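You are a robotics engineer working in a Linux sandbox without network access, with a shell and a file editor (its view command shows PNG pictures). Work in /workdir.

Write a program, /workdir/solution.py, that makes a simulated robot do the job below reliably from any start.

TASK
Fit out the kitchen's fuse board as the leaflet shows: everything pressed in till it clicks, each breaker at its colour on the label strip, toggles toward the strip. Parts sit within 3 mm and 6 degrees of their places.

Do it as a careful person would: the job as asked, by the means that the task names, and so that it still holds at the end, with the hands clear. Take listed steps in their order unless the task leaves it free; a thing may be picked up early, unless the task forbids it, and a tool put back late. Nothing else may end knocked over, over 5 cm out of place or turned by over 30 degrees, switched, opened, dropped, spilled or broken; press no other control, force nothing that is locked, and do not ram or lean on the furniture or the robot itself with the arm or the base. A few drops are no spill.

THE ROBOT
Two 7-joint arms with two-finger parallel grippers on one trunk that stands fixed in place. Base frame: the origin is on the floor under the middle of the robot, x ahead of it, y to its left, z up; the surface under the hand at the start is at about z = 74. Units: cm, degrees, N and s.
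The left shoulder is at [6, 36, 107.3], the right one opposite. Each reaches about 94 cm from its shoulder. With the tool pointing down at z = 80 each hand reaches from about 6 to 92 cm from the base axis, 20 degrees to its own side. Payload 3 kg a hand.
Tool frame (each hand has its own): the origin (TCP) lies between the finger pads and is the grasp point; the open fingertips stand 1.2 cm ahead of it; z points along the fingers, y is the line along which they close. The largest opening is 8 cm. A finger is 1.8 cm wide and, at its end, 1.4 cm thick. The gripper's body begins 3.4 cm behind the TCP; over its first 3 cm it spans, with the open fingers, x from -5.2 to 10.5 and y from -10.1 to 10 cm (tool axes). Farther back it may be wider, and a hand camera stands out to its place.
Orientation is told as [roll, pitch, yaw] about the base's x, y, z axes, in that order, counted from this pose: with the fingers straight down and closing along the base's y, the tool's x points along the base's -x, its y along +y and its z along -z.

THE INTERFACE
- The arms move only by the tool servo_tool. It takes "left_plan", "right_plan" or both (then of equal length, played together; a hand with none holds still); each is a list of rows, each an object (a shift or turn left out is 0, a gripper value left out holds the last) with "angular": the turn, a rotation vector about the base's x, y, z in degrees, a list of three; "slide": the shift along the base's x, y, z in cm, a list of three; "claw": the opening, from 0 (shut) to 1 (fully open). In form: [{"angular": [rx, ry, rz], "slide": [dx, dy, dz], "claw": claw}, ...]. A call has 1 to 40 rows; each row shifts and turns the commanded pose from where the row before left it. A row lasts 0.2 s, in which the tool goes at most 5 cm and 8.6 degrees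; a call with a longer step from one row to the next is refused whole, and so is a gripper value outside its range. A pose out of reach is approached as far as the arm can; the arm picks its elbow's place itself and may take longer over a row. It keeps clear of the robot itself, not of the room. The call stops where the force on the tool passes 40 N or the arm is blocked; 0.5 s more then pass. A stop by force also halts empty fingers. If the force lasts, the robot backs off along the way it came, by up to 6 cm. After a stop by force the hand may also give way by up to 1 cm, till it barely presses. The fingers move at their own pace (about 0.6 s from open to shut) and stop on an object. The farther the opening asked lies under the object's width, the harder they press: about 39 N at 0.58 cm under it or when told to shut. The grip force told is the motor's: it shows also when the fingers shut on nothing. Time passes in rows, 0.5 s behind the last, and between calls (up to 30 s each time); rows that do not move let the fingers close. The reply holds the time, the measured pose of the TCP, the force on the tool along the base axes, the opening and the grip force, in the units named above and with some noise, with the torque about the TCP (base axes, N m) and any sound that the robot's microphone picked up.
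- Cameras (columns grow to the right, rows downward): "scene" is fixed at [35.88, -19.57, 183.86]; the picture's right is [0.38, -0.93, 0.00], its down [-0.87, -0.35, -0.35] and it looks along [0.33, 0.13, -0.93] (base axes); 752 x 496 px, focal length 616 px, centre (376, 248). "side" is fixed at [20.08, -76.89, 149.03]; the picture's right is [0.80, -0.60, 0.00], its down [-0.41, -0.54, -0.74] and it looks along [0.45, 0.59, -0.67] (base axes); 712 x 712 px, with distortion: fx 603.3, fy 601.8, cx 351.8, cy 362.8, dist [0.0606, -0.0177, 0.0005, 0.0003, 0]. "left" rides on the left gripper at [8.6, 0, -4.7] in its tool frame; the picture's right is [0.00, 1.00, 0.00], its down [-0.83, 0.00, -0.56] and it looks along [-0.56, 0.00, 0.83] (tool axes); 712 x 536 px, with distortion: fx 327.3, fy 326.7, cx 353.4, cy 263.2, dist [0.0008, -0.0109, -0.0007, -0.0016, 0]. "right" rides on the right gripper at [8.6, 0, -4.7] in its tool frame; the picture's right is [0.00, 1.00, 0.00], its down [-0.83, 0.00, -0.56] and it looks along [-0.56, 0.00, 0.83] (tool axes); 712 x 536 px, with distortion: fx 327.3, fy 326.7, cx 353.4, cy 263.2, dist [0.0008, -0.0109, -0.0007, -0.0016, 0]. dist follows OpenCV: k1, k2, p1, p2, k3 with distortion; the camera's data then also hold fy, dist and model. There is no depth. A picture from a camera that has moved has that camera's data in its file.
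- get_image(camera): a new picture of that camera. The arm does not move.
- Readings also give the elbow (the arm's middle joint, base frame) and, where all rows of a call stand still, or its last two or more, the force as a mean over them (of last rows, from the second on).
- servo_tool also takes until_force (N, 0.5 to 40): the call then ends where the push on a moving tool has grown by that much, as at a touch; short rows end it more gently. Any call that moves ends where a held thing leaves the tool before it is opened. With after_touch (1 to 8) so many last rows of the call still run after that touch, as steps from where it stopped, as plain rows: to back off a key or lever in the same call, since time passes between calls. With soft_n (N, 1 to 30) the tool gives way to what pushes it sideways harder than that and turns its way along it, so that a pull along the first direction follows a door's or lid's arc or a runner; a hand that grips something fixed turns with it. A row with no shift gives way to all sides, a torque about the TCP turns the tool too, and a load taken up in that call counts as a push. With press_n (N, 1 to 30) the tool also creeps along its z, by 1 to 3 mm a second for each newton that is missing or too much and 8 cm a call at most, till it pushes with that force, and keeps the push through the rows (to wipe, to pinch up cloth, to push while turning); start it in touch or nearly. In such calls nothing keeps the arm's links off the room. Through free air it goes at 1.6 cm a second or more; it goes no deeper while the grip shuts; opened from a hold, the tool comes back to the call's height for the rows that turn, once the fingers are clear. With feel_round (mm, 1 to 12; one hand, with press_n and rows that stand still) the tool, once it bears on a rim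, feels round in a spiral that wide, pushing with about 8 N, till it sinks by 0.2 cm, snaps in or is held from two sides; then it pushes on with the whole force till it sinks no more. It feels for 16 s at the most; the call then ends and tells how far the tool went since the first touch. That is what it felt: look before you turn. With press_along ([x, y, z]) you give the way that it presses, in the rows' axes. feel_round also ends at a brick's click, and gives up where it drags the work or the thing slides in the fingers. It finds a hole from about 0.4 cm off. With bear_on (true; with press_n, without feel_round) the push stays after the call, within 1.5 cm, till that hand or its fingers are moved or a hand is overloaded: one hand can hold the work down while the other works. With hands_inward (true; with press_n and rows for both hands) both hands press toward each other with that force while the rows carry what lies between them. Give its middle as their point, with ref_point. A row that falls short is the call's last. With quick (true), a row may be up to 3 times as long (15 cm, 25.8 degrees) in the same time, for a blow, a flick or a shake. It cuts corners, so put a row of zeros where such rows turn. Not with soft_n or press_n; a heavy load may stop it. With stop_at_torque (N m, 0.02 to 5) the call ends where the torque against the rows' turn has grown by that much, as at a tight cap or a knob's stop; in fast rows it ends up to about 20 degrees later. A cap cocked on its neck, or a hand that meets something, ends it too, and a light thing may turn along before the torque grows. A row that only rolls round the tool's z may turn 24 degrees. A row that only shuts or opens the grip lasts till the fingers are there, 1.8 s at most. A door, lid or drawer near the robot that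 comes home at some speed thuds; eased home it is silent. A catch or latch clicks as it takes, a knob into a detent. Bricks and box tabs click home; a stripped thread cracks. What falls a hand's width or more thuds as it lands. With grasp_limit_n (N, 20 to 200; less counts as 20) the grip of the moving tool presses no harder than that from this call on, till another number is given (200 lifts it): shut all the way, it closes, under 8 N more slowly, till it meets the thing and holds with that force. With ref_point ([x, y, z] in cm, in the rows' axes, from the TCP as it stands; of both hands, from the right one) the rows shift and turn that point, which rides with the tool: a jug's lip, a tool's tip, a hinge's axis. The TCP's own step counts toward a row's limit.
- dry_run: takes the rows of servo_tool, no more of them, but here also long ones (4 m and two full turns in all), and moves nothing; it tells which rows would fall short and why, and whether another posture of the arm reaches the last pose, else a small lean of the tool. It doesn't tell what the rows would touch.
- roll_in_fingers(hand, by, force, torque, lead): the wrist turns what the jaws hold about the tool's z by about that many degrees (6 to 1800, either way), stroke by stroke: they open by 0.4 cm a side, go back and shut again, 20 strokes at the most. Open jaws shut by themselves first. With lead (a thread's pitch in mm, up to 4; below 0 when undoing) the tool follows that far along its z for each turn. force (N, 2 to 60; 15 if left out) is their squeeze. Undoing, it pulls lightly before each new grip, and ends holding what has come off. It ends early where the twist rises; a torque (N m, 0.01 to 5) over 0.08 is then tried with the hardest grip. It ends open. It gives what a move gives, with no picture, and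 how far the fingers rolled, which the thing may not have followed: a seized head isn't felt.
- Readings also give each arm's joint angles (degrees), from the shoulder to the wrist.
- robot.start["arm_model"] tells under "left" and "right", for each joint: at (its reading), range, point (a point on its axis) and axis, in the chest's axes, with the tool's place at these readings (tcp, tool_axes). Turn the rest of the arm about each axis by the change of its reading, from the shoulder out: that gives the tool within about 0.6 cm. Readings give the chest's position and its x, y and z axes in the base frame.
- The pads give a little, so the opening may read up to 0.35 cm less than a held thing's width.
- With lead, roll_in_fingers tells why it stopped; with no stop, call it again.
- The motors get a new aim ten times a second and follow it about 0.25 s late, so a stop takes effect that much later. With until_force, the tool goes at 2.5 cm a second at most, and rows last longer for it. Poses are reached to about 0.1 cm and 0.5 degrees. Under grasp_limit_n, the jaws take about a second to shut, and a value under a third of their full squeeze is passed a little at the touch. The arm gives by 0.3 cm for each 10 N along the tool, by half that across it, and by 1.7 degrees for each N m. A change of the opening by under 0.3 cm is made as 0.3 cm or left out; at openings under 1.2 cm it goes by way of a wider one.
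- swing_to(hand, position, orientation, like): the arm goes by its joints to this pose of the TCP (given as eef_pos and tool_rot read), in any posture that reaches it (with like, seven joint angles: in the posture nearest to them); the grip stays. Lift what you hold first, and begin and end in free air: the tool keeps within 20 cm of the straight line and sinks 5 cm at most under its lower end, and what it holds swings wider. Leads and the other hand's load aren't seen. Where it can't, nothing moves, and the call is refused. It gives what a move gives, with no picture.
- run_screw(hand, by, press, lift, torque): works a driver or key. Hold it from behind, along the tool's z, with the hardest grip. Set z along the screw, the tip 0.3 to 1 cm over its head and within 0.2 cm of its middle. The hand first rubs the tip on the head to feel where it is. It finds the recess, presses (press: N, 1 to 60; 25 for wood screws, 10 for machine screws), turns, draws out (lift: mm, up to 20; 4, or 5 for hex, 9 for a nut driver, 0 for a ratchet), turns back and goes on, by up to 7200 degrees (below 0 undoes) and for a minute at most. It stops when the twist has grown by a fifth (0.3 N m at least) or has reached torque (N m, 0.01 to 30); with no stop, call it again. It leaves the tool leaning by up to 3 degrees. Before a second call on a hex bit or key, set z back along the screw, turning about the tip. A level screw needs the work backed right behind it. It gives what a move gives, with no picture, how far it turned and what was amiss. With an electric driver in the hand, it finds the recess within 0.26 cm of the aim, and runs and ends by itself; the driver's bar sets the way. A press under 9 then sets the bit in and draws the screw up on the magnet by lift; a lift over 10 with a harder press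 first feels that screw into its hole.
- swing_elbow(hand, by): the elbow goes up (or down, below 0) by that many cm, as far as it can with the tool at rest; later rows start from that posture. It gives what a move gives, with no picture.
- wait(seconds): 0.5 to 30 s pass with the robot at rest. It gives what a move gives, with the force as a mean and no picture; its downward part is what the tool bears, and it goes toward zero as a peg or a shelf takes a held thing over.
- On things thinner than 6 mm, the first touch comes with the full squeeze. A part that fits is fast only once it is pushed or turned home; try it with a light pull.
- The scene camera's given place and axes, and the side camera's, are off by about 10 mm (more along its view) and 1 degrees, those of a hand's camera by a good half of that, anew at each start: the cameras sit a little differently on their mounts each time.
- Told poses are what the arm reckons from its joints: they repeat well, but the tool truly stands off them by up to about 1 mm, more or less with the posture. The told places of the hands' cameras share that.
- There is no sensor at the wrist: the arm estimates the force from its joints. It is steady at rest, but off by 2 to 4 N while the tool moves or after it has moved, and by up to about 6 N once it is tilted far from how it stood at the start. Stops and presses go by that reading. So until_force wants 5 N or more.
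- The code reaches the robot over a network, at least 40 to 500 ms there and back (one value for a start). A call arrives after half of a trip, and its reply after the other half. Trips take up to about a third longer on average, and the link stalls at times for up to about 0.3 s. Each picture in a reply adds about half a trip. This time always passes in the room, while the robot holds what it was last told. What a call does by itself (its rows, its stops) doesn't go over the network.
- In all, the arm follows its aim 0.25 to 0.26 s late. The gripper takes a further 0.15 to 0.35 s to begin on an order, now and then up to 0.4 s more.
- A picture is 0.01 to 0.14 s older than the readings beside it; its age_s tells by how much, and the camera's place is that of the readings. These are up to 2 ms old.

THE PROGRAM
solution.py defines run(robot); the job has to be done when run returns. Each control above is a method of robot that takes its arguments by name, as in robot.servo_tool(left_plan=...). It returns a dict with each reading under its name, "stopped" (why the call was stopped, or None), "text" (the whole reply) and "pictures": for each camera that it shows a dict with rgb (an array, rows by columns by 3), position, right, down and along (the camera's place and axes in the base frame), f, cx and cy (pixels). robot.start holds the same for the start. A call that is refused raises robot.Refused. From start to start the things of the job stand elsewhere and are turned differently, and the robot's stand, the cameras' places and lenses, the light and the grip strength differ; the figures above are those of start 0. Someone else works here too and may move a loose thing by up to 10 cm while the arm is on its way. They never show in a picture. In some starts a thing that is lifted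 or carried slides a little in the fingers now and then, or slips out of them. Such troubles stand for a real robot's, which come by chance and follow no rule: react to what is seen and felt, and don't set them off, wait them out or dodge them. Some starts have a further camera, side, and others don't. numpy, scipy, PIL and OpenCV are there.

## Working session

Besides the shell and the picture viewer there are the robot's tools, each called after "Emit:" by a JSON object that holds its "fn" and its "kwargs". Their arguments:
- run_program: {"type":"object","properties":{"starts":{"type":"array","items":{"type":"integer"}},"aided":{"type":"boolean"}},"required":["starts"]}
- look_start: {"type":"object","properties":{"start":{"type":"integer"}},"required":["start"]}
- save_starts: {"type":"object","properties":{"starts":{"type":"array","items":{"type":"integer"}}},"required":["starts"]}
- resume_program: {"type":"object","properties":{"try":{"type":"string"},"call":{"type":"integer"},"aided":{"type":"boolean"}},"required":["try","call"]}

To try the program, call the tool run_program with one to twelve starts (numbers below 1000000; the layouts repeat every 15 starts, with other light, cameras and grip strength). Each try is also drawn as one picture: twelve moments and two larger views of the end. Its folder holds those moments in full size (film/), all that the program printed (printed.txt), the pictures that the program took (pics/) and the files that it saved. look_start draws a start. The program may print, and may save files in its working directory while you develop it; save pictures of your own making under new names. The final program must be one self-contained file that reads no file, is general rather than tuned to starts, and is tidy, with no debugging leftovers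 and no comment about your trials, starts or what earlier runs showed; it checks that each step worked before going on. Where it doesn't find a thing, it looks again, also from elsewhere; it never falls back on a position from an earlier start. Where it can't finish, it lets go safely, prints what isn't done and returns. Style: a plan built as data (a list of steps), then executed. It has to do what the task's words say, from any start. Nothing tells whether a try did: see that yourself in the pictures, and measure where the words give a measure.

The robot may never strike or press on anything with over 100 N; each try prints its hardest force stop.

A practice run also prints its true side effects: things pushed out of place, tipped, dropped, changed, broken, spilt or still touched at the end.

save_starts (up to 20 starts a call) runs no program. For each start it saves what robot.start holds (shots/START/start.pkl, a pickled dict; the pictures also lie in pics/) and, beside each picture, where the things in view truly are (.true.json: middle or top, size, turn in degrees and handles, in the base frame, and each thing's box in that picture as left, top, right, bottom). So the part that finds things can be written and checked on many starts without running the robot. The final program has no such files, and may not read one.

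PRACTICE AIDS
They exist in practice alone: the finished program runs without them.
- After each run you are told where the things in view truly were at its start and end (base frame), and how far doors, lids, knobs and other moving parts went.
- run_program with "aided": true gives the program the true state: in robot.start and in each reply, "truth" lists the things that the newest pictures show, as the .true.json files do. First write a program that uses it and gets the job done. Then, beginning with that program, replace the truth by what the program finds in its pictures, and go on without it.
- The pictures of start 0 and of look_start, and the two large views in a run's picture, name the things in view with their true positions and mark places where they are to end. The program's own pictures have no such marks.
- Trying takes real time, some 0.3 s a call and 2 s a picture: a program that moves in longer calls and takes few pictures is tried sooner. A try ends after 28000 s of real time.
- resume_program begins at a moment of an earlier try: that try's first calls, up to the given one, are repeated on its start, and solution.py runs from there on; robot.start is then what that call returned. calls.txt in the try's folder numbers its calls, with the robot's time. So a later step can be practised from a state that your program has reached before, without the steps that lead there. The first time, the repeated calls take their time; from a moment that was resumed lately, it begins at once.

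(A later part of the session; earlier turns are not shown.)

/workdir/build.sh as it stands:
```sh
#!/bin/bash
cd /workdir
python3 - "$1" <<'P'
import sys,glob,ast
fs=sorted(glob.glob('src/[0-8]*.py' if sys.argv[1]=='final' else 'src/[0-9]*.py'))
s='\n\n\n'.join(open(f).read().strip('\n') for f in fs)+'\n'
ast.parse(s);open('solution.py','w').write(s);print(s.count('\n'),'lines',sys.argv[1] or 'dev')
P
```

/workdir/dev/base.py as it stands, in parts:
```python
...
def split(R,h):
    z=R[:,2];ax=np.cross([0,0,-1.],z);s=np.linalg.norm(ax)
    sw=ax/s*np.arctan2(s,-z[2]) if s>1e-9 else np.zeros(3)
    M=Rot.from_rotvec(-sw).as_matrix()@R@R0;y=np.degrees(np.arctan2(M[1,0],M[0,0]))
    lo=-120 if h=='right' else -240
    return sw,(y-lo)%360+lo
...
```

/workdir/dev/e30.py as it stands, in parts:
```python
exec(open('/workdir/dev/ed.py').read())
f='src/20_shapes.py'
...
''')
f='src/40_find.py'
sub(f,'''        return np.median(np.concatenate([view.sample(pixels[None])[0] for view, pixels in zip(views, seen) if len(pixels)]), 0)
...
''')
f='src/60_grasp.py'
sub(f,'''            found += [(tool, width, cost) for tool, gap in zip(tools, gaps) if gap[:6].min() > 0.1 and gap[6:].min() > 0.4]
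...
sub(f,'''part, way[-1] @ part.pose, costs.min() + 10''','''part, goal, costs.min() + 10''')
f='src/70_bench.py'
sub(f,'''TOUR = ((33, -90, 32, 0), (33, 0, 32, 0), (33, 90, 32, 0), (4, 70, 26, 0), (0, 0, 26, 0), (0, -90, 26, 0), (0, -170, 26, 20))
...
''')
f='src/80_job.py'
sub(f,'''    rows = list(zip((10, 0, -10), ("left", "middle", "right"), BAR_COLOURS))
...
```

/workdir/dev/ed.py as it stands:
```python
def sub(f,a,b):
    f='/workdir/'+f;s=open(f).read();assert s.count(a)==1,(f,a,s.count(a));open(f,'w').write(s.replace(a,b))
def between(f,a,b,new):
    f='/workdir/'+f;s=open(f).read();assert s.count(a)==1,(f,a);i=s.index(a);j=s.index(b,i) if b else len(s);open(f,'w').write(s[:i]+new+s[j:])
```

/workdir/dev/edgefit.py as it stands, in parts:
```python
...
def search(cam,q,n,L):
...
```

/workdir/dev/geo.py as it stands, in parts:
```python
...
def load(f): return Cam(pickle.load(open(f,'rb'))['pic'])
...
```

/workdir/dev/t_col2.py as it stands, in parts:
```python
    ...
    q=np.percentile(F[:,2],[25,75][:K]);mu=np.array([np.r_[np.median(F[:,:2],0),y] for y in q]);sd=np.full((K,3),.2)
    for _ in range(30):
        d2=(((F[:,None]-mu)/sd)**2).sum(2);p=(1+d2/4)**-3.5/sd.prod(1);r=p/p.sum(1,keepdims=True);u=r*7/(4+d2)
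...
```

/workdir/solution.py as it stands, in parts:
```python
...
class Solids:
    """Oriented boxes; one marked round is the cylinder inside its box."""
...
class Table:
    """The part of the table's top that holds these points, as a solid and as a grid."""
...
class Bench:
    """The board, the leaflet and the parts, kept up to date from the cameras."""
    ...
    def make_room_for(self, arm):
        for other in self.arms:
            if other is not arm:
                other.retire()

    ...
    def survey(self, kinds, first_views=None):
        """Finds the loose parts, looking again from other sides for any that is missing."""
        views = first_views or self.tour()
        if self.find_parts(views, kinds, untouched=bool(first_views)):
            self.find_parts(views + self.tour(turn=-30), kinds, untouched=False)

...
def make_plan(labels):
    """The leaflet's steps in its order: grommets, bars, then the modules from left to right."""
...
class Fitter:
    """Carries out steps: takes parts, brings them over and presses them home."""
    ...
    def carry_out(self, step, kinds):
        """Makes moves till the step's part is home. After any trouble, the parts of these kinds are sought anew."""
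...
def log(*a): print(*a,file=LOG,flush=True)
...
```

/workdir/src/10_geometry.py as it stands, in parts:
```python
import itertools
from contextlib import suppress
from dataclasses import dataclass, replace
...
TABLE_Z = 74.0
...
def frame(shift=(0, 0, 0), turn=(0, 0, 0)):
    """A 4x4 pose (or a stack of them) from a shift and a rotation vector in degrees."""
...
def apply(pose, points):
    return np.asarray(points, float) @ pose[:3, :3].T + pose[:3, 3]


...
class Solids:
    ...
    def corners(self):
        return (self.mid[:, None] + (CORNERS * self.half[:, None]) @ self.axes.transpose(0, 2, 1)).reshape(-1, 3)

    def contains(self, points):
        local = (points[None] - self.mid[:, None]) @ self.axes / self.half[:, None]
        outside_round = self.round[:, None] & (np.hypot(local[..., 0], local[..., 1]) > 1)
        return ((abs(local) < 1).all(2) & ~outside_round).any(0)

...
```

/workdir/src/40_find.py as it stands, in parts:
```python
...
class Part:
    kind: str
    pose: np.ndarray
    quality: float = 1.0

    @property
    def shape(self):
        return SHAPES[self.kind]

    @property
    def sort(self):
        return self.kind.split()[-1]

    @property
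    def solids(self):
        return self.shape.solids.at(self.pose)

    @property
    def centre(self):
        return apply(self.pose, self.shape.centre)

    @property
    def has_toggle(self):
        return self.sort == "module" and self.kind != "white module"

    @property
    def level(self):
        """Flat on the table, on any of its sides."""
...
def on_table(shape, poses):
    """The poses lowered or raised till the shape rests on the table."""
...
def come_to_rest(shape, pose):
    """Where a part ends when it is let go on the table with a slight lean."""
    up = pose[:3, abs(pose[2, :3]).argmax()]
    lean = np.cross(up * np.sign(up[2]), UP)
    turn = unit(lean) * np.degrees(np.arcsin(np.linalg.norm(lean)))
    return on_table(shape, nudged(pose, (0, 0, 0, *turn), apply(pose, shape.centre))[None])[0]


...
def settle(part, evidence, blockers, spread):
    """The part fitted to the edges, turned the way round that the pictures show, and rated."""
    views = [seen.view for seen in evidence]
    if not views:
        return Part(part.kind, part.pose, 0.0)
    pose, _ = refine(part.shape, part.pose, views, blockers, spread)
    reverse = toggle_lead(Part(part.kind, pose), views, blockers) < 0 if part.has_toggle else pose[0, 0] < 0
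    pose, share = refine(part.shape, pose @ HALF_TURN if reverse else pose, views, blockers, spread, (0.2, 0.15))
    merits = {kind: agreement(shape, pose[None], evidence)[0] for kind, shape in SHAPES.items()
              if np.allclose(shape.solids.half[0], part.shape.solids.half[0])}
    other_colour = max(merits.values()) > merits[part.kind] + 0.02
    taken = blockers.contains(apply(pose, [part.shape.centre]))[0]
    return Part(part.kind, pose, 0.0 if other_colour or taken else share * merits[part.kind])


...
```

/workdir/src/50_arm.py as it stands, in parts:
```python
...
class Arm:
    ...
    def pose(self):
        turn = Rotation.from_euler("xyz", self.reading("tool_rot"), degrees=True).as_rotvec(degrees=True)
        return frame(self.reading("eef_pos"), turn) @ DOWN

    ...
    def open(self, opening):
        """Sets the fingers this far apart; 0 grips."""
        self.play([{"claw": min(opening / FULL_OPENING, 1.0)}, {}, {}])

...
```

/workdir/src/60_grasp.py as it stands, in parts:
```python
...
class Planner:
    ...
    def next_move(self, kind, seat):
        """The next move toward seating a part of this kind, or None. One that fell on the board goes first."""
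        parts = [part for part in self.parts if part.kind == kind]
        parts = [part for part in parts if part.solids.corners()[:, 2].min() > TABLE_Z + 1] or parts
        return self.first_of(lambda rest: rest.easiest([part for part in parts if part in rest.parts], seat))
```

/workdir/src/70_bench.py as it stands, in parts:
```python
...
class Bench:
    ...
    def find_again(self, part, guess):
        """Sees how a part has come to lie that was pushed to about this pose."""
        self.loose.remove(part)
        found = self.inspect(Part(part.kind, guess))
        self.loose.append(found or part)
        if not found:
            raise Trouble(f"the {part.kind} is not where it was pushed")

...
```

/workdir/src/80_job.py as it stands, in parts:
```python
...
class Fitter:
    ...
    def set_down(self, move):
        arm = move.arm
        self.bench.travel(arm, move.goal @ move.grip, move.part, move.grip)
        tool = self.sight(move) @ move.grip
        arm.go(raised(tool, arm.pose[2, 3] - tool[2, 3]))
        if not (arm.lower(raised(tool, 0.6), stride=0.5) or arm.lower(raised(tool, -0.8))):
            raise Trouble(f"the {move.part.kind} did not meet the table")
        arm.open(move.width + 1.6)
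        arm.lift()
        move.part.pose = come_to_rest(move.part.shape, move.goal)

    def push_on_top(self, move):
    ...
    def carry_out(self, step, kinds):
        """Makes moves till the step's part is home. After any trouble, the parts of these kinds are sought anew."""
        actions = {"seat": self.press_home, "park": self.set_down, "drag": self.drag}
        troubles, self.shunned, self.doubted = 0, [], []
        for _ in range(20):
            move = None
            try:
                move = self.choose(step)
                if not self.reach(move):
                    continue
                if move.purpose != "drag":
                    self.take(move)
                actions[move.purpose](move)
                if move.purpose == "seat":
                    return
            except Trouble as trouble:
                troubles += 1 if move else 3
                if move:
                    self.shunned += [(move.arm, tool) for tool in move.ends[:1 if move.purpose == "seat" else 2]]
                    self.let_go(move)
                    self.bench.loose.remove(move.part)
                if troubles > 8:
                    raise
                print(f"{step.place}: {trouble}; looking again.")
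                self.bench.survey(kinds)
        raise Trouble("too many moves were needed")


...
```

```bash
cd /workdir && export OMP_NUM_THREADS=1 && cp -r src src_029 && python3 - <<'E'
exec(open('dev/ed.py').read())
sub('src/40_find.py','''    @property
    def level(self):
        """Flat on the table, on any of its sides."""
        drop = self.pose[2, 3] - on_table(self.shape, self.pose[None])[0, 2, 3]
        return abs(self.pose[2, :3]).max() > 0.995 and abs(drop) < 0.25

    @property
    def standing(self):
        """Upright on the table."""
        return self.pose[2, 2] > 0.995 and abs(self.pose[2, 3] - TABLE_Z) < 0.25
''','''    @property
    def height(self):
        """Of its lowest point, over the table."""
        return self.pose[2, 3] - on_table(self.shape, self.pose[None])[0, 2, 3]

    @property
    def level(self):
        """Flat on the table, on any of its sides."""
        return abs(self.pose[2, :3]).max() > 0.995 and abs(self.height) < 0.25

    @property
    def standing(self):
        """Upright on the table."""
        return self.pose[2, 2] > 0.995 and abs(self.pose[2, 3] - TABLE_Z) < 0.25
''')
sub('src/40_find.py','''    taken = blockers.contains(apply(pose, [part.shape.centre]))[0]
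    return Part(part.kind, pose, 0.0 if other_colour or taken else share * merits[part.kind])
''','''    fitted = Part(part.kind, pose, share * merits[part.kind])
    no_room = fitted.height < -0.35 or blockers.contains(fitted.centre[None])[0]
    return replace(fitted, quality=0.0) if other_colour or no_room else fitted
''')
sub('src/60_grasp.py','if part.solids.corners()[:, 2].min() > TABLE_Z + 1] or parts','if part.height > 1] or parts')
E
grep -n "^def state" src/90_debug.py | cut -c200-600; grep -n "MOVE\|  !" runs/029_start101/log.txt | head -8 | cut -c1-150; sed -n 96,104p runs/029_start101/log.txt | cut -c1-130; grep "^board" runs/029_start101/log.txt; sed -n 92,104p runs/029_start101/calls.txt | cut -c1-100; grep -h "PRESS" runs/02[89]*/log.txt | grep -c "click False"
```

```text
d,p.pose.copy()) for p in b.loose],fitted=[(p.kind,p.pose) for p in b.fitted])
29:MOVE c42 for grommet left hole: right grommet [ 67.67 -63.92  74.82] w3.0/4.6 tilt20 head47 st58.2 -> SEAT tilt20 head-0 st68.9 cost 2.3 t15.2
53:MOVE c63 for grommet middle hole: right grommet [ 87.33 -45.53  74.82] w3.0/4.6 tilt15 head-8 st69.3 -> SEAT tilt15 head-0 st67.0 cost 2.0 t1.1
79:MOVE c85 for grommet right hole: left grommet [76.86 25.76 74.82] w3.0/4.6 tilt10 head-79 st62.8 -> park[ 59.   -11.97] up0 tilt10 head-15 st60.9 c
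93:  !set_down: the part left the fingers
131:MOVE c152 for grommet right hole: right grommet [ 55.18 -12.78  74.23] w3.0/4.6 tilt5 head156 st47.9 -> SEAT tilt5 head-0 st68.0 cost 1.0 t3.5
142:  !press_home: the part left the fingers
178:MOVE c214 for grommet right hole: right grommet [ 80.31 -24.03  76.38] w3.0/4.6 tilt25 head10 st60.5 -> park[ 64.6  -69.67] up102 tilt53 head-120 
195:MOVE c231 for grommet right hole: right grommet [ 65.   -68.97  75.48] w3.0/4.6 tilt40 head60 st62.2 -> park[ 61.72 -71.97] up20 tilt30 head0 st52
    c101 r n3  [39.95, -63.1, 103.14] [-0.1, 0.2, -0.2] F [-0.3, -0.5, -1.0] op 8.01 0.0 t 227.4 
    c102 l n27  [39.85, 63.08, 103.41] [-0.2, 0.1, 0.1] F [-1.3, -1.4, 0.0] op 4.56 0.1 t 233.7 
    c103 swing left [-37.6, -16.9, -0.8, 142.9, -0.5, 54.0, -37.9] None
    c104 r n15  [74.9, -57.0, 102.24] [0.1, -0.2, 90.1] F [-0.7, -0.6, 1.2] op 8.01 0.0 t 239.9 
    c106 r n15  [67.91, -49.97, 102.36] [0.0, 0.2, -0.2] F [0.1, -1.2, 0.1] op 8.01 0.2 t 244.2 
    c107 elbow right [12.0, 19.3, -27.5, 102.2, 10.0, 61.1, -19.0] None
    c109 r n15  [74.92, -42.95, 102.25] [-0.2, -0.1, -90.0] F [0.8, -0.7, 0.4] op 8.01 0.0 t 250.0 
    c110 elbow right [16.3, 30.9, -27.9, 86.0, 15.0, 67.1, 75.7] None
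    c112 r n10  [73.51, -17.1, 96.35] [0.1, -0.1, -70.4] F [0.1, -0.2, 0.0] op 8.01 0.1 t 254.8 
board [ 75.   -16.97  74.  ]/[ 0.  0. -0.] {'left': array([ 0.12,  0.16, -0.58,  0.27,  0.18,  0.02]), 'right': array([-0.16,  0.37,  0.7 ,  0.1 , -0.34,  0.15])} t77
92 211.7 s servo_tool
93 213.1 s servo_tool
94 217.3 s servo_tool
95 218.7 s swing_elbow
96 219.0 s get_image
97 220.4 s servo_tool
98 222.2 s servo_tool
99 224.1 s servo_tool
100 225.5 s servo_tool
101 227.4 s servo_tool
102 233.7 s servo_tool
103 236.0 s swing_to
104 239.9 s servo_tool
1
```

```bash
cd /workdir && export OMP_NUM_THREADS=1 && cat > dev/mkresume.py <<'E'
"""usage: mkresume.py <run> <survey index> : dev build that goes on from a survey with the recorded state"""
import sys,pickle,base64,subprocess,re,glob
run,idx=sys.argv[1],int(sys.argv[2]);r=glob.glob('/workdir/runs/%s'%run)[0]
S=[x for x in pickle.load(open(r+'/rec.pk','rb')) if x[0]=='survey']
st=dict(S[idx][3]);t=S[0][3]['table'];st['table']=t[0][t[1]>0];st['kinds']=S[idx][2];st['all']=S[0][2]
st['loose']=S[idx-1][3]['loose'] if len(sys.argv)>3 else st['loose']
st['mounts']=re.search(r"\{.*\}",next(l for l in open(r+'/log.txt') if l.startswith('board')))[0]
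st['arm_model']=pickle.load(open('/workdir/shots/0/start.pkl','rb'))['arm_model']
subprocess.run('./build.sh',cwd='/workdir')
open('/workdir/solution.py','a').write('''
import base64
ST=pickle.loads(base64.b64decode(%r))
def _run(robot):
    robot.start={'arm_model':ST['arm_model'],**robot.start}
    b=Bench(robot);b.board=ST['board'];b.table=Table(ST['table']);b.leaflet=Solids(**ST['leaflet']);b.palettes=ST['pal'];b.mounts=eval(ST['mounts'],{'array':np.array})
    b.fitted=[Part(*p) for p in ST['fitted']];b.loose=[p for p in (Part(*p) for p in ST['loose']) if p.standing]
    plan=make_plan([(k.split()[0],y) for k,y in zip(ST['all'][6:],(12.6,9,6.3,4.5,2.7,.9,-.9,-3.6,-6.3,-8.1,-9.9,-11.7,-13.5))])[len(b.fitted):]
    b.survey([s.kind for s in plan]);Fitter(b).carry_out(plan[0],[s.kind for s in plan]);print('step done');b.make_room_for(None)
'''%base64.b64encode(pickle.dumps(st)))
E
python3 dev/mkresume.py 029_start101 1
```

```text
1898 lines dev
```

Emit:
{"fn": "resume_program", "kwargs": {"try": "029_start101", "call": 100, "aided": true}}

```text
start 101: the program ran to its end; ended at 1138 s after 340 calls; force stops 0; side effects: none; picture: runs/030_start101/film.png
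truly, at the start (base frame, cm): cable grommet middle [76.8, 25.8, 74.8], turned -105.0 degrees; cable grommet middle [67.7, -64.0, 74.8], turned -82.0 degrees; cable grommet middle [87.4, -45.6, 74.8], turned -77.0 degrees; green earth bar middle [83.2, -42.8, 75.2], turned -88.0 degrees; blue neutral bar middle [85.9, 6.2, 75.2], turned -96.0 degrees; blue neutral bar middle [83.9, 22.2, 75.2], turned -109.0 degrees; red main switch middle [78.8, 5.9, 77.6], turned -75.0 degrees; black trip switch middle [62.0, 3.9, 77.6], turned -92.0 degrees; purple breaker middle [62.4, -47.8, 77.6], turned -71.0 degrees; blue breaker middle [59.1, 20.7, 77.6], turned -83.0 degrees; orange breaker middle [74.8, -47.4, 77.6], turned -88.0 degrees; green breaker middle [74.4, 20.6, 77.6], turned -84.0 degrees; white blank middle [65.2, 29.9, 77.3], turned -95.0 degrees; black trip switch middle [75.7, -39.6, 77.6], turned -92.0 degrees; purple breaker middle [60.1, 15.4, 77.6], turned -80.0 degrees; purple breaker middle [63.4, -53.4, 77.6], turned -101.0 degrees
truly, at the end (base frame, cm): cable grommet middle [83.2, -27.0, 75.7], turned -29.0 degrees; cable grommet middle [83.2, -7.0, 75.7], turned -128.0 degrees; cable grommet middle [83.2, -17.0, 75.7], turned -70.0 degrees; green earth bar middle [83.2, -42.8, 75.2], turned -88.0 degrees; blue neutral bar middle [85.9, 6.2, 75.2], turned -96.0 degrees; blue neutral bar middle [83.9, 22.2, 75.2], turned -109.0 degrees; red main switch middle [78.8, 5.9, 77.6], turned -75.0 degrees; black trip switch middle [62.0, 3.9, 77.6], turned -92.0 degrees; purple breaker middle [62.4, -47.8, 77.6], turned -71.0 degrees; blue breaker middle [59.1, 20.7, 77.6], turned -83.0 degrees; orange breaker middle [74.8, -47.4, 77.6], turned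 -88.0 degrees; green breaker middle [74.4, 20.6, 77.6], turned -84.0 degrees; white blank middle [65.2, 29.9, 77.3], turned -95.0 degrees; black trip switch middle [75.7, -39.6, 77.6], turned -92.0 degrees; purple breaker middle [60.1, 15.4, 77.6], turned -80.0 degrees; purple breaker middle [63.4, -53.4, 77.6], turned -101.0 degrees
right hole: the grommet is not where it was seen; looking again.
right hole: the part left the fingers; looking again.
right hole: the grommet is not where it was seen; looking again.
right hole: the part left the fingers; looking again.
step done
real 736 s, 340 calls, 339 MB
```

```bash
cd /workdir && ./build.sh && grep -v "^    c\|^parts" runs/030_start101/log.txt | cut -c1-220
```

```text
1898 lines dev
  INSPECT grommet [ 55.2  -12.79  74.83] q0.97 4 -> [ 55.17 -12.83  75.02] up[-0.05 -0.07 -1.  ] q1.31 [('cable grommet', [55.2, -12.8, 74.8], 180)]
MOVE c51 for grommet right hole: right grommet [ 55.17 -12.83  75.02] w3.0/4.6 tilt42 head109 st49.6 -> park[ 61.6  -69.67] up102 tilt33 head60 st58.8 cost 27.3 t59.4
  place [ 0.   -0.04  0.  ]/[-0.  -0.  -0.1] share 0.82 True
  hold [0.14 0.07 0.06]/[-0.3 -1.   0.2] share 0.75 of 55
MOVE c69 for grommet right hole: right grommet [ 62.   -68.97  75.48] w3.0/4.6 tilt40 head60 st59.4 -> park[ 61.72 -68.97] up20 tilt30 head-0 st50.8 cost 11.8 t48.2
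  place [0. 0. 0.]/[ 0.  0. -0.] share 0.09 False
  !reach: the grommet is not where it was seen
  INSPECT grommet [ 60.78 -70.83  74.73] q0.77 4 -> [ 60.81 -70.86  74.83] up[-0.  0.  1.] q1.63 [('cable grommet', [60.8, -70.9, 74.8], 0)]
MOVE c122 for grommet right hole: right grommet [ 60.81 -70.86  74.83] w3.0/4.6 tilt5 head19 st56.2 -> SEAT tilt5 head-0 st68.0 cost 1.0 t2.0
  place [ 0.    0.01 -0.  ]/[-0.   0.   0.1] share 1.00 True
  !press_home: the part left the fingers
  INSPECT grommet [ 61.19 -63.01  74.82] q0.86 4 -> [ 61.2  -63.02  74.95] up[ 0.07  0.01 -1.  ] q1.27 [('cable grommet', [61.2, -63.0, 74.8], 180)]
MOVE c184 for grommet right hole: right grommet [ 61.2  -63.02  74.95] w3.0/4.6 tilt47 head-71 st66.8 -> park[ 62.   -68.28] up102 tilt33 head90 st63.5 cost 23.7 t45.3
  place [ 0.02 -0.02  0.  ]/[-0.  -0.   0.1] share 0.80 True
  hold [-0.14  0.06  0.14]/[-0.2  0.5  0.1] share 0.82 of 55
MOVE c201 for grommet right hole: right grommet [ 62.   -67.47  75.48] w3.0/4.6 tilt40 head90 st52.5 -> park[ 62.   -67.76] up20 tilt30 head90 st62.6 cost 11.8 t39.2
  place [0. 0. 0.]/[0. 0. 0.] share 0.12 False
  !reach: the grommet is not where it was seen
  INSPECT grommet [ 61.85 -69.64  74.82] q0.76 4 -> [ 61.86 -69.67  74.83] up[-0.  0.  1.] q1.68 [('cable grommet', [61.9, -69.7, 74.8], 0)]
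MOVE c256 for grommet right hole: right grommet [ 61.86 -69.67  74.83] w3.0/4.6 tilt5 head21 st56.4 -> SEAT tilt5 head-0 st68.0 cost 1.0 t2.1
  place [ 0.02 -0.   -0.  ]/[-0.  0.  0.] share 1.00 True
  !press_home: the part left the fingers
  INSPECT grommet [ 81.3  -30.44  76.37] q1.20 4 -> [ 81.35 -30.49  76.37] up[ 0. -0.  1.] q1.46 [('cable grommet', [81.4, -30.6, 76.3], 0)]
MOVE c317 for grommet right hole: right grommet [ 81.35 -30.49  76.37] w3.0/4.6 tilt5 head105 st67.7 -> SEAT tilt5 head-0 st68.0 cost 1.3 t2.9
  place [-0.02 -0.03 -0.11]/[ 0.  -1.3  0. ] share 1.00 True
  hold [-0.02  0.01  0.05]/[ 0.1 -1.9  0. ] share 0.80 of 2
  seat [0.   0.04 0.01] [ 0.06 -0.01 -0.08] share 0.98
  hold [-0.02  0.02  0.05]/[ 0.1 -0.2 -0. ] share 0.71 of 55
  seat [0.02 0.02 0.02] [0.   0.02 0.03] share 0.88
  PRESS grommet touch [0.07 0.03 0.14]/[ 0.1 -0.   0.1] end [ 0.05  0.01 -0.04]/[-0.1  0.1  0.4] click True
```

```bash
cd /workdir && export OMP_NUM_THREADS=1 && python3 - <<'E'
exec(open('dev/ed.py').read())
sub('src/80_job.py','''        move.part.pose = come_to_rest(move.part.shape, move.goal)
''','''        move.part.pose = move.goal
        if not move.part.level:
            self.bench.find_again(move.part, come_to_rest(move.part.shape, move.goal))
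''')
sub('src/70_bench.py','''"""Sees how a part has come to lie that was pushed to about this pose."""''','''"""Sees how a part has come to lie that was pushed or tipped into about this pose."""''')
sub('src/70_bench.py','is not where it was pushed','is not where it was left')
sub('src/80_job.py','for _ in range(20):','for _ in range(30):')
sub('src/80_job.py','if troubles > 8:','if troubles > 11:')
E
python3 dev/mkresume.py 029_start101 1
```

```text
1900 lines dev
```

Emit:
{"fn": "resume_program", "kwargs": {"try": "029_start101", "call": 100, "aided": true}}

```text
start 101: the program ran to its end; ended at 498 s after 101 calls; force stops 0; side effects: none; picture: runs/031_start101/film.png
truly, at the start (base frame, cm): cable grommet middle [76.8, 25.8, 74.8], turned -105.0 degrees; cable grommet middle [67.7, -64.0, 74.8], turned -82.0 degrees; cable grommet middle [87.4, -45.6, 74.8], turned -77.0 degrees; green earth bar middle [83.2, -42.8, 75.2], turned -88.0 degrees; blue neutral bar middle [85.9, 6.2, 75.2], turned -96.0 degrees; blue neutral bar middle [83.9, 22.2, 75.2], turned -109.0 degrees; red main switch middle [78.8, 5.9, 77.6], turned -75.0 degrees; black trip switch middle [62.0, 3.9, 77.6], turned -92.0 degrees; purple breaker middle [62.4, -47.8, 77.6], turned -71.0 degrees; blue breaker middle [59.1, 20.7, 77.6], turned -83.0 degrees; orange breaker middle [74.8, -47.4, 77.6], turned -88.0 degrees; green breaker middle [74.4, 20.6, 77.6], turned -84.0 degrees; white blank middle [65.2, 29.9, 77.3], turned -95.0 degrees; black trip switch middle [75.7, -39.6, 77.6], turned -92.0 degrees; purple breaker middle [60.1, 15.4, 77.6], turned -80.0 degrees; purple breaker middle [63.4, -53.4, 77.6], turned -101.0 degrees
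truly, at the end (base frame, cm): cable grommet middle [83.2, -27.0, 75.7], turned 106.0 degrees; cable grommet middle [83.2, -7.0, 75.7], turned -128.0 degrees; cable grommet middle [83.2, -17.0, 75.7], turned -70.0 degrees; green earth bar middle [83.2, -42.8, 75.2], turned -88.0 degrees; blue neutral bar middle [85.9, 6.2, 75.2], turned -96.0 degrees; blue neutral bar middle [83.9, 22.2, 75.2], turned -109.0 degrees; red main switch middle [78.8, 5.9, 77.6], turned -75.0 degrees; black trip switch middle [62.0, 3.9, 77.6], turned -92.0 degrees; purple breaker middle [62.4, -47.8, 77.6], turned -71.0 degrees; blue breaker middle [59.1, 20.7, 77.6], turned -83.0 degrees; orange breaker middle [74.8, -47.4, 77.6], turned -88.0 degrees; green breaker middle [74.4, 20.6, 77.6], turned -84.0 degrees; white blank middle [65.2, 29.9, 77.3], turned -95.0 degrees; black trip switch middle [75.7, -39.6, 77.6], turned -92.0 degrees; purple breaker middle [60.1, 15.4, 77.6], turned -80.0 degrees; purple breaker middle [63.4, -53.4, 77.6], turned -101.0 degrees
step done
real 220 s, 101 calls, 333 MB
```

```bash
cd /workdir && ./build.sh && grep -v "^    c\|^parts" runs/031_start101/log.txt | cut -c1-200
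```

```text
1900 lines dev
  INSPECT grommet [ 55.21 -12.78  74.83] q0.94 4 -> [ 55.14 -12.79  75.01] up[ 0.07 -0.04 -1.  ] q1.33 [('cable grommet', [55.2, -12.8, 74.8], 180)]
MOVE c51 for grommet right hole: right grommet [ 55.14 -12.79  75.01] w3.0/4.6 tilt46 head105 st51.3 -> park[ 61.6  -69.67] up102 tilt33 head60 st58.8 cost 28.0 t62.4
  place [0.05 0.   0.  ]/[ 0.  -0.  -0.2] share 0.80 True
  hold [-0.02  0.05  0.15]/[-0.2  0.6  0.1] share 0.80 of 2
  INSPECT grommet [ 62.   -68.97  75.48] q1.00 4 -> [ 61.04 -70.81  74.83] up[0. 0. 1.] q1.67 [('cable grommet', [61.0, -70.9, 74.8], 0)]
MOVE c79 for grommet right hole: right grommet [ 61.04 -70.81  74.83] w3.0/4.6 tilt5 head2 st56.0 -> SEAT tilt5 head-0 st68.0 cost 1.0 t2.2
  place [ 0.   -0.01 -0.  ]/[-0.  0.  0.] share 1.00 True
  hold [ 0.17 -0.01  0.  ]/[ 0.1 -1.   0. ] share 0.71 of 55
  seat [0.01 0.04 0.02] [ 0.04  0.01 -0.02] share 1.00
  hold [-0.06  0.02  0.05]/[ 0.1 -0.1  0. ] share 0.75 of 55
  seat [0.02 0.02 0.  ] [0.02 0.02 0.02] share 0.84
  PRESS grommet touch [0.09 0.03 0.11]/[ 0.1 -0.1 -0. ] end [ 0.08 -0.01 -0.04]/[ 0.1 -1.3 -0. ] click True
```

```bash
cd /workdir && export OMP_NUM_THREADS=1 && python3 - <<'E'
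exec(open('dev/ed.py').read())
sub('src/10_geometry.py','import itertools\nfrom contextlib','''"""Fits out a fuse board with grommets, bars and breakers, each pressed in till it clicks.

The cameras find the board, read its label strip and find the parts. The leaflet's steps are then listed
as data and carried out one by one. Lengths are in cm and angles in degrees, in the robot's base frame.
"""
import itertools
from contextlib''')
E
./build.sh final && cp -r src src_032 && cp solution.py dev/final_032.py && awk 'length>120{print FILENAME": "FNR}' solution.py; python3 - <<'E'
import ast,re,collections
s=open('/workdir/solution.py').read();t=ast.parse(s)
defs=[n.name for n in ast.walk(t) if isinstance(n,(ast.FunctionDef,ast.ClassDef))]+[x.id for n in t.body if isinstance(n,ast.Assign) for g in n.targets for x in ast.walk(g) if isinstance(x,ast.Name)]+[a.asname or a.name for n in t.body if isinstance(n,(ast.Import,ast.ImportFrom)) for a in n.names]
print('unused:',[d for d in set(defs) if len(re.findall(r'\b%s\b'%d,s))<2 and not d.startswith('__')])
for f in ast.walk(t):
    if isinstance(f,ast.FunctionDef):
        st={n.id for n in ast.walk(f) if isinstance(n,ast.Name) and isinstance(n.ctx,ast.Store)}|{a.arg for a in f.args.args};ld={n.id for n in ast.walk(f) if isinstance(n,ast.Name) and isinstance(n.ctx,ast.Load)}
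        if st-ld-{'_','self'}: print(f.name,st-ld-{'_','self'})
E
grep -n "print(\|open(\"\|open('\|truth\|pickle" solution.py; grep -n "#" solution.py | cut -c1-150; python3 -c "
import time;t=time.time();import solution;print(round(time.time()-t,1),'s import')"; rm -rf __pycache__
```

```text
1818 lines final
unused: ['run']
1797:                print(f"{step.place}: {trouble}; looking again.")
1813:        print("All parts clicked home.")
1816:        print(f"Stopped: {trouble}. Not fitted: {undone}.")
15:# ---------------------------------------------------------------- geometry
141:# ------------------------------------------------------------------ shapes
142:# Every shape has x toward the back of the board, y to the left and z up, as it is when fitted.
148:ROW_YS = (10, 0, -10)  # of the holes and of the ribs, from left to right
221:        self.skin[self.skin_materials == MATERIALS.index("brass"), 1] *= (0.3, 0.3, 0)  # its top looks much like wood
233:    shape.outline[:, 0, 2] = shape.outline[:, 0, 2].clip(0.13)  # its feet are rounded
272:    shape.outline[:, 0, 2] -= 0.06  # its edges are rounded
287:# In the tool frame: three pieces of each shut finger, then the body, its upper part, the camera and the wrist.
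298:# What looks unlike the rest of the tray: its label strip, its end stops and its holes.
307:# ---------------------------------------------------------------- pictures
478:# ---------------------------------------------------------- finding things
480:# Material, then mean and spread of (redness, yellowness, lightness) as logarithms relative to the tray's floor.
487:# The turns from upright at which each sort of part can lie on a level surface.
492:# The first steps of a search, as shift and turn, for a part that lies level and for one that may lean.
854:# -------------------------------------------------------------------- arms
858:FULL_STRETCH = 71.8  # from the shoulder to the middle of the wrist
1054:# --------------------------------------------------------- choosing a grip
1058:CLEARING = 2 * EXTRA_MOVE  # the cost of putting a neighbour aside
1059:LAST_RESORT = 10 * EXTRA_MOVE  # the cost of sliding a part about
1060:# For a part that has fallen over: the turns that it can rest at, each with the leans from which it tips into that.
1120:        # Pressing home wants a push through the part's middle, and the camera above the part.
1355:# ------------------------------------------------- what stands where, as seen
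1357:# Where each hand looks from: its aim's distance to its own side of the board, heading inward, height and tilt.
1362:# How a held part may have moved: across the pads, downward and swung about them. The slightest come first.
1611:# ----------------------------------------------------------------- the job
1613:BAR_COLOURS = ("green", "blue", "blue")  # from left to right, as the leaflet shows them
1683:        arm.open(arm.reading("opening") - 0.3)  # jaws that drive on would shoot a slipping part away
1.4 s import
```

Emit:
{"fn": "run_program", "kwargs": {"starts": [1200,1201,1202,1203,1204,1205]}}

```text
start 1200: the program ran to its end; ended at 628 s after 274 calls; force stops 0; side effects: none; picture: runs/032_start1200/film.png
truly, at the start (base frame, cm): cable grommet middle [75.0, 25.3, 74.8], turned -89.0 degrees; cable grommet middle [63.1, -57.7, 74.8], turned -113.0 degrees; cable grommet middle [86.3, -57.7, 74.8], turned -99.0 degrees; green earth bar middle [94.5, -38.2, 75.2], turned -99.0 degrees; blue neutral bar middle [88.1, 11.6, 75.2], turned -63.0 degrees; blue neutral bar middle [82.4, 25.5, 75.2], turned -110.0 degrees; red main switch middle [78.1, 4.5, 77.6], turned -78.0 degrees; black trip switch middle [64.2, 5.4, 77.6], turned -118.0 degrees; purple breaker middle [59.8, -45.3, 77.6], turned -81.0 degrees; blue breaker middle [62.7, 19.9, 77.6], turned -96.0 degrees; orange breaker middle [73.2, -48.0, 77.6], turned -65.0 degrees; green breaker middle [77.2, 19.3, 77.6], turned -92.0 degrees; white blank middle [63.9, 28.7, 77.3], turned -53.0 degrees; black trip switch middle [74.5, -39.4, 77.6], turned -75.0 degrees; purple breaker middle [63.1, 12.5, 77.6], turned -73.0 degrees; purple breaker middle [62.1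, -52.4, 77.6], turned -78.0 degrees
truly, at the end (base frame, cm): cable grommet middle [83.2, -17.0, 75.7], turned -25.0 degrees; cable grommet middle [83.2, -7.0, 75.7], turned 161.0 degrees; cable grommet middle [96.4, -57.3, 74.8], turned -90.0 degrees; green earth bar middle [94.5, -38.2, 75.2], turned -99.0 degrees; blue neutral bar middle [88.1, 11.6, 75.2], turned -63.0 degrees; blue neutral bar middle [82.4, 25.5, 75.2], turned -110.0 degrees; red main switch middle [78.1, 4.5, 77.6], turned -78.0 degrees; black trip switch middle [64.2, 5.4, 77.6], turned -118.0 degrees; purple breaker middle [59.8, -45.3, 77.6], turned -81.0 degrees; blue breaker middle [62.7, 19.9, 77.6], turned -96.0 degrees; orange breaker middle [73.2, -48.0, 77.6], turned -65.0 degrees; green breaker middle [77.2, 19.3, 77.6], turned -92.0 degrees; white blank middle [63.9, 28.7, 77.3], turned -53.0 degrees; black trip switch middle [74.5, -39.4, 77.6], turned -75.0 degrees; purple breaker middle [63.1, 12.5, 77.6], turned -73.0 degrees; purple breaker middle [62.1, -52.4, 77.6], turned -78.0 degrees
middle hole: the fingers did not close on the grommet as they should; looking again.
right hole: no grip on the grommet was found; looking again.
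right hole: no grip on the grommet was found; looking again.
right hole: no grip on the grommet was found; looking again.
Stopped: no grip on the grommet was found. Not fitted: grommet at right hole; green bar at left rib; blue bar at middle rib; blue bar at right rib; red module at label 1 of the strip; black module at label 2 of the strip; purple module at label 3 of the strip; blue module at label 4 of the strip; orange module at label 5 of the strip; green module at label 6 of the strip; white module at label 7 of the strip; black module at label 8 of the strip; purple module at label 9 of the strip; purple module at label 10 of the strip; orange module at label 11 of the strip; green module at label 12 of the strip; white module at label 13 of the strip.

start 1201: the program ran to its end; ended at 1276 s after 636 calls; force stops 1, the hardest at 40 N; side effects: none; picture: runs/032_start1201/film.png
truly, at the start (base frame, cm): cable grommet middle [81.8, 25.2, 74.8], turned -105.0 degrees; cable grommet middle [72.0, -64.5, 74.8], turned -126.0 degrees; cable grommet middle [89.7, -56.6, 74.8], turned -74.0 degrees; green earth bar middle [88.7, -43.0, 75.2], turned -73.0 degrees; blue neutral bar middle [79.3, 8.6, 75.2], turned -98.0 degrees; blue neutral bar middle [84.1, 18.2, 75.2], turned -62.0 degrees; red main switch middle [71.5, 2.3, 77.6], turned -90.0 degrees; black trip switch middle [64.0, 8.3, 77.6], turned -85.0 degrees; purple breaker middle [63.9, -44.8, 77.6], turned -85.0 degrees; blue breaker middle [63.9, 18.3, 77.6], turned -67.0 degrees; orange breaker middle [74.6, -47.4, 77.6], turned -85.0 degrees; green breaker middle [74.4, 18.1, 77.6], turned -116.0 degrees; white blank middle [70.2, 31.9, 77.3], turned -80.0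 degrees; black trip switch middle [76.9, -41.7, 77.6], turned -107.0 degrees; purple breaker middle [63.0, 13.0, 77.6], turned -90.0 degrees; purple breaker middle [64.6, -53.3, 77.6], turned -88.0 degrees
truly, at the end (base frame, cm): cable grommet middle [83.2, -27.0, 75.7], turned -71.0 degrees; cable grommet middle [83.2, -7.0, 75.7], turned -127.0 degrees; cable grommet middle [83.2, -17.0, 75.7], turned -55.0 degrees; green earth bar middle [78.6, -7.0, 76.8], turned -90.0 degrees; blue neutral bar middle [78.6, -27.0, 76.8], turned -90.0 degrees; blue neutral bar middle [78.6, -17.0, 76.8], turned -90.0 degrees; red main switch middle [71.5, -4.4, 79.4], turned -90.0 degrees; black trip switch middle [71.5, -20.6, 79.4], turned -90.0 degrees; purple breaker middle [71.5, -10.7, 79.4], turned -90.0 degrees; blue breaker middle [71.5, -12.5, 79.4], turned -90.0 degrees; orange breaker middle [71.5, -14.3, 79.4], turned -90.0 degrees; green breaker middle [71.5, -28.7, 79.4], turned -90.0 degrees; white blank middle [71.5, -30.5, 79.1], turned -90.0 degrees; black trip switch middle [71.5, -8.0, 79.4], turned -90.0 degrees; purple breaker middle [71.5, -25.1, 79.4], turned -90.0 degrees; purple breaker middle [71.5, -23.3, 79.4], turned -90.0 degrees
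label 13 of the strip: the part left the fingers; looking again.
All parts clicked home.

start 1202: the program ran to its end; ended at 1505 s after 750 calls; force stops 1, the hardest at 44 N; side effects: none; picture: runs/032_start1202/film.png
truly, at the start (base frame, cm): cable grommet middle [80.3, 27.6, 74.8], turned -96.0 degrees; cable grommet middle [60.3, -57.8, 74.8], turned -119.0 degrees; cable grommet middle [84.0, -40.5, 74.8], turned -52.0 degrees; green earth bar middle [90.7, -39.8, 75.2], turned -114.0 degrees; blue neutral bar middle [81.6, 14.1, 75.2], turned -94.0 degrees; blue neutral bar middle [93.7, 22.2, 75.2], turned -54.0 degrees; red main switch middle [73.6, 4.6, 77.6], turned -87.0 degrees; black trip switch middle [60.8, 6.5, 77.6], turned -77.0 degrees; purple breaker middle [64.4, -49.3, 77.6], turned -91.0 degrees; blue breaker middle [60.3, 18.2, 77.6], turned -91.0 degrees; orange breaker middle [71.1, -45.3, 77.6], turned -95.0 degrees; green breaker middle [79.0, 21.4, 77.6], turned -92.0 degrees; white blank middle [63.8, 25.4, 77.3], turned -92.0 degrees; black trip switch middle [73.4, -38.2, 77.6], turned -86.0 degrees; purple breaker middle [62.6, 12.2, 77.6], turned -81.0 degrees; purple breaker middle [60.2, -52.8, 77.6], turned -90.0 degrees
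truly, at the end (base frame, cm): cable grommet middle [83.2, -27.0, 75.7], turned -59.0 degrees; cable grommet middle [83.2, -7.0, 75.7], turned -179.0 degrees; cable grommet middle [83.2, -17.0, 75.7], turned 5.0 degrees; green earth bar middle [78.6, -7.0, 76.8], turned -91.0 degrees; blue neutral bar middle [78.6, -27.0, 76.8], turned -90.0 degrees; blue neutral bar middle [78.6, -17.0, 76.8], turned -90.0 degrees; red main switch middle [71.5, -4.4, 79.4], turned -90.0 degrees; black trip switch middle [71.5, -8.0, 79.4], turned -90.0 degrees; purple breaker middle [71.5, -10.7, 79.4], turned -90.0 degrees; blue breaker middle [71.5, -12.5, 79.4], turned -90.0 degrees; orange breaker middle [71.5, -14.3, 79.4], turned -90.0 degrees; green breaker middle [71.5, -16.1, 79.4], turned -90.0 degrees; white blank middle [71.5, -30.5, 79.1], turned -90.0 degrees; black trip switch middle [71.5, -20.6, 79.4], turned -90.0 degrees; purple breaker middle [71.5, -25.1, 79.4], turned -90.0 degrees; purple breaker middle [71.5, -23.3, 79.4], turned -90.0 degrees
left rib: the part left the fingers; looking again.
label 6 of the strip: the part left the fingers; looking again.
All parts clicked home.

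start 1203: the program ran to its end; ended at 1221 s after 610 calls; force stops 1, the hardest at 45 N; side effects: none; picture: runs/032_start1203/film.png
truly, at the start (base frame, cm): cable grommet middle [78.5, 26.9, 74.8], turned -72.0 degrees; cable grommet middle [71.6, -59.1, 74.8], turned -77.0 degrees; cable grommet middle [79.9, -57.1, 74.8], turned -101.0 degrees; green earth bar middle [85.1, -40.6, 75.2], turned -78.0 degrees; blue neutral bar middle [88.9, 12.3, 75.2], turned -97.0 degrees; blue neutral bar middle [87.3, 22.0, 75.2], turned -71.0 degrees; red main switch middle [78.7, 3.6, 77.6], turned -101.0 degrees; black trip switch middle [61.3, 5.8, 77.6], turned -75.0 degrees; purple breaker middle [62.5, -45.7, 77.6], turned -86.0 degrees; blue breaker middle [63.0, 20.9, 77.6], turned -83.0 degrees; orange breaker middle [74.6, -35.4, 77.6], turned -89.0 degrees; green breaker middle [78.4, 18.9, 77.6], turned -70.0 degrees; white blank middle [65.9, 27.6, 77.3], turned -120.0 degrees; black trip switch middle [75.1, -41.9, 77.6], turned -102.0 degrees; purple breaker middle [61.5, 15.9, 77.6], turned -88.0 degrees; purple breaker middle [59.9, -52.7, 77.6], turned -108.0 degrees
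truly, at the end (base frame, cm): cable grommet middle [83.2, -27.0, 75.7], turned 17.0 degrees; cable grommet middle [83.2, -7.0, 75.7], turned 58.0 degrees; cable grommet middle [83.2, -17.0, 75.7], turned 180.0 degrees; green earth bar middle [78.6, -7.0, 76.8], turned -90.0 degrees; blue neutral bar middle [78.6, -27.0, 76.8], turned -90.0 degrees; blue neutral bar middle [78.6, -17.0, 76.8], turned -90.0 degrees; red main switch middle [71.5, -4.4, 79.4], turned -90.0 degrees; black trip switch middle [71.5, -8.0, 79.4], turned -90.0 degrees; purple breaker middle [71.5, -23.3, 79.4], turned -90.0 degrees; blue breaker middle [71.5, -12.5, 79.4], turned -90.0 degrees; orange breaker middle [71.5, -14.3, 79.4], turned -90.0 degrees; green breaker middle [71.5, -28.7, 79.4], turned -90.0 degrees; white blank middle [71.5, -30.5, 79.1], turned -90.0 degrees; black trip switch middle [71.5, -20.6, 79.4], turned -90.0 degrees; purple breaker middle [71.5, -25.1, 79.4], turned -90.0 degrees; purple breaker middle [71.5, -10.7, 79.4], turned -90.0 degrees
All parts clicked home.

start 1204: the program ran to its end; ended at 1344 s after 696 calls; force stops 0; side effects: none; picture: runs/032_start1204/film.png
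truly, at the start (base frame, cm): cable grommet middle [77.5, 28.3, 74.8], turned -97.0 degrees; cable grommet middle [72.8, -62.0, 74.8], turned -92.0 degrees; cable grommet middle [91.8, -56.7, 74.8], turned -118.0 degrees; green earth bar middle [88.4, -40.0, 75.2], turned -72.0 degrees; blue neutral bar middle [82.3, 8.8, 75.2], turned -76.0 degrees; blue neutral bar middle [85.1, 22.7, 75.2], turned -65.0 degrees; red main switch middle [74.3, 7.4, 77.6], turned -85.0 degrees; black trip switch middle [63.9, 6.5, 77.6], turned -114.0 degrees; purple breaker middle [59.4, -46.2, 77.6], turned -77.0 degrees; blue breaker middle [60.6, 17.9, 77.6], turned -86.0 degrees; orange breaker middle [76.0, -48.0, 77.6], turned -112.0 degrees; green breaker middle [71.1, 20.9, 77.6], turned -87.0 degrees; white blank middle [59.7, 27.2, 77.3], turned -76.0 degrees; black trip switch middle [75.6, -37.8, 77.6], turned -82.0 degrees; purple breaker middle [63.2, 13.1, 77.6], turned -94.0 degrees; purple breaker middle [59.0, -53.5, 77.6], turned -95.0 degrees
truly, at the end (base frame, cm): cable grommet middle [83.2, -17.0, 75.7], turned -45.0 degrees; cable grommet middle [83.2, -7.0, 75.7], turned -125.0 degrees; cable grommet middle [83.2, -27.0, 75.7], turned 177.0 degrees; green earth bar middle [78.6, -7.0, 76.8], turned -90.0 degrees; blue neutral bar middle [78.6, -27.0, 76.8], turned -90.0 degrees; blue neutral bar middle [78.6, -17.0, 76.8], turned -90.0 degrees; red main switch middle [71.5, -4.4, 79.4], turned -90.0 degrees; black trip switch middle [71.5, -8.0, 79.4], turned -90.0 degrees; purple breaker middle [71.5, -23.3, 79.4], turned -90.0 degrees; blue breaker middle [71.5, -12.5, 79.4], turned -90.0 degrees; orange breaker middle [71.5, -14.3, 79.4],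 turned -90.0 degrees; green breaker middle [71.5, -28.7, 79.4], turned -90.0 degrees; white blank middle [71.5, -30.5, 79.1], turned -90.0 degrees; black trip switch middle [71.5, -20.6, 79.4], turned -90.0 degrees; purple breaker middle [71.5, -25.1, 79.4], turned -90.0 degrees; purple breaker middle [71.5, -10.7, 79.4], turned -90.0 degrees
left hole: the arm did not get there; looking again.
All parts clicked home.

start 1205: the program ran to its end; ended at 1265 s after 606 calls; force stops 0; side effects: none; picture: runs/032_start1205/film.png
truly, at the start (base frame, cm): cable grommet middle [74.5, 25.5, 74.8], turned -90.0 degrees; cable grommet middle [65.1, -58.3, 74.8], turned -86.0 degrees; cable grommet middle [93.1, -47.9, 74.8], turned -96.0 degrees; green earth bar middle [89.1, -33.1, 75.2], turned -77.0 degrees; blue neutral bar middle [91.0, 11.3, 75.2], turned -70.0 degrees; blue neutral bar middle [83.9, 21.3, 75.2], turned -69.0 degrees; red main switch middle [77.3, 4.8, 77.6], turned -83.0 degrees; black trip switch middle [63.1, 4.2, 77.6], turned -65.0 degrees; purple breaker middle [61.6, -47.6, 77.6], turned -80.0 degrees; blue breaker middle [61.1, 17.0, 77.6], turned -86.0 degrees; orange breaker middle [74.0, -44.7, 77.6], turned -94.0 degrees; green breaker middle [72.1, 21.4, 77.6], turned -89.0 degrees; white blank middle [73.6, 31.2, 77.3], turned -117.0 degrees; black trip switch middle [73.2, -39.0, 77.6], turned -110.0 degrees; purple breaker middle [64.7, 12.0, 77.6], turned -107.0 degrees; purple breaker middle [62.8, -52.8, 77.6], turned -74.0 degrees
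truly, at the end (base frame, cm): cable grommet middle [83.2, -17.0, 75.7], turned 178.0 degrees; cable grommet middle [83.2, -7.0, 75.7], turned -144.0 degrees; cable grommet middle [83.2, -27.0, 75.7], turned 176.0 degrees; green earth bar middle [78.6, -7.0, 76.8], turned -90.0 degrees; blue neutral bar middle [78.6, -27.0, 76.8], turned -90.0 degrees; blue neutral bar middle [78.6, -17.0, 76.8], turned -90.0 degrees; red main switch middle [71.5, -4.4, 79.4], turned -90.0 degrees; black trip switch middle [71.5, -20.6, 79.4], turned -90.0 degrees; purple breaker middle [71.5, -10.7, 79.4], turned -90.0 degrees; blue breaker middle [71.5, -12.5, 79.4], turned -90.0 degrees; orange breaker middle [71.5, -14.3, 79.4], turned -90.0 degrees; green breaker middle [71.5, -28.7, 79.4], turned -90.0 degrees; white blank middle [71.5, -30.5, 79.1], turned -90.0 degrees; black trip switch middle [71.5, -8.0, 79.4], turned -90.0 degrees; purple breaker middle [71.5, -25.1, 79.4], turned -90.0 degrees; purple breaker middle [71.5, -23.3, 79.4], turned -90.0 degrees
All parts clicked home.
```

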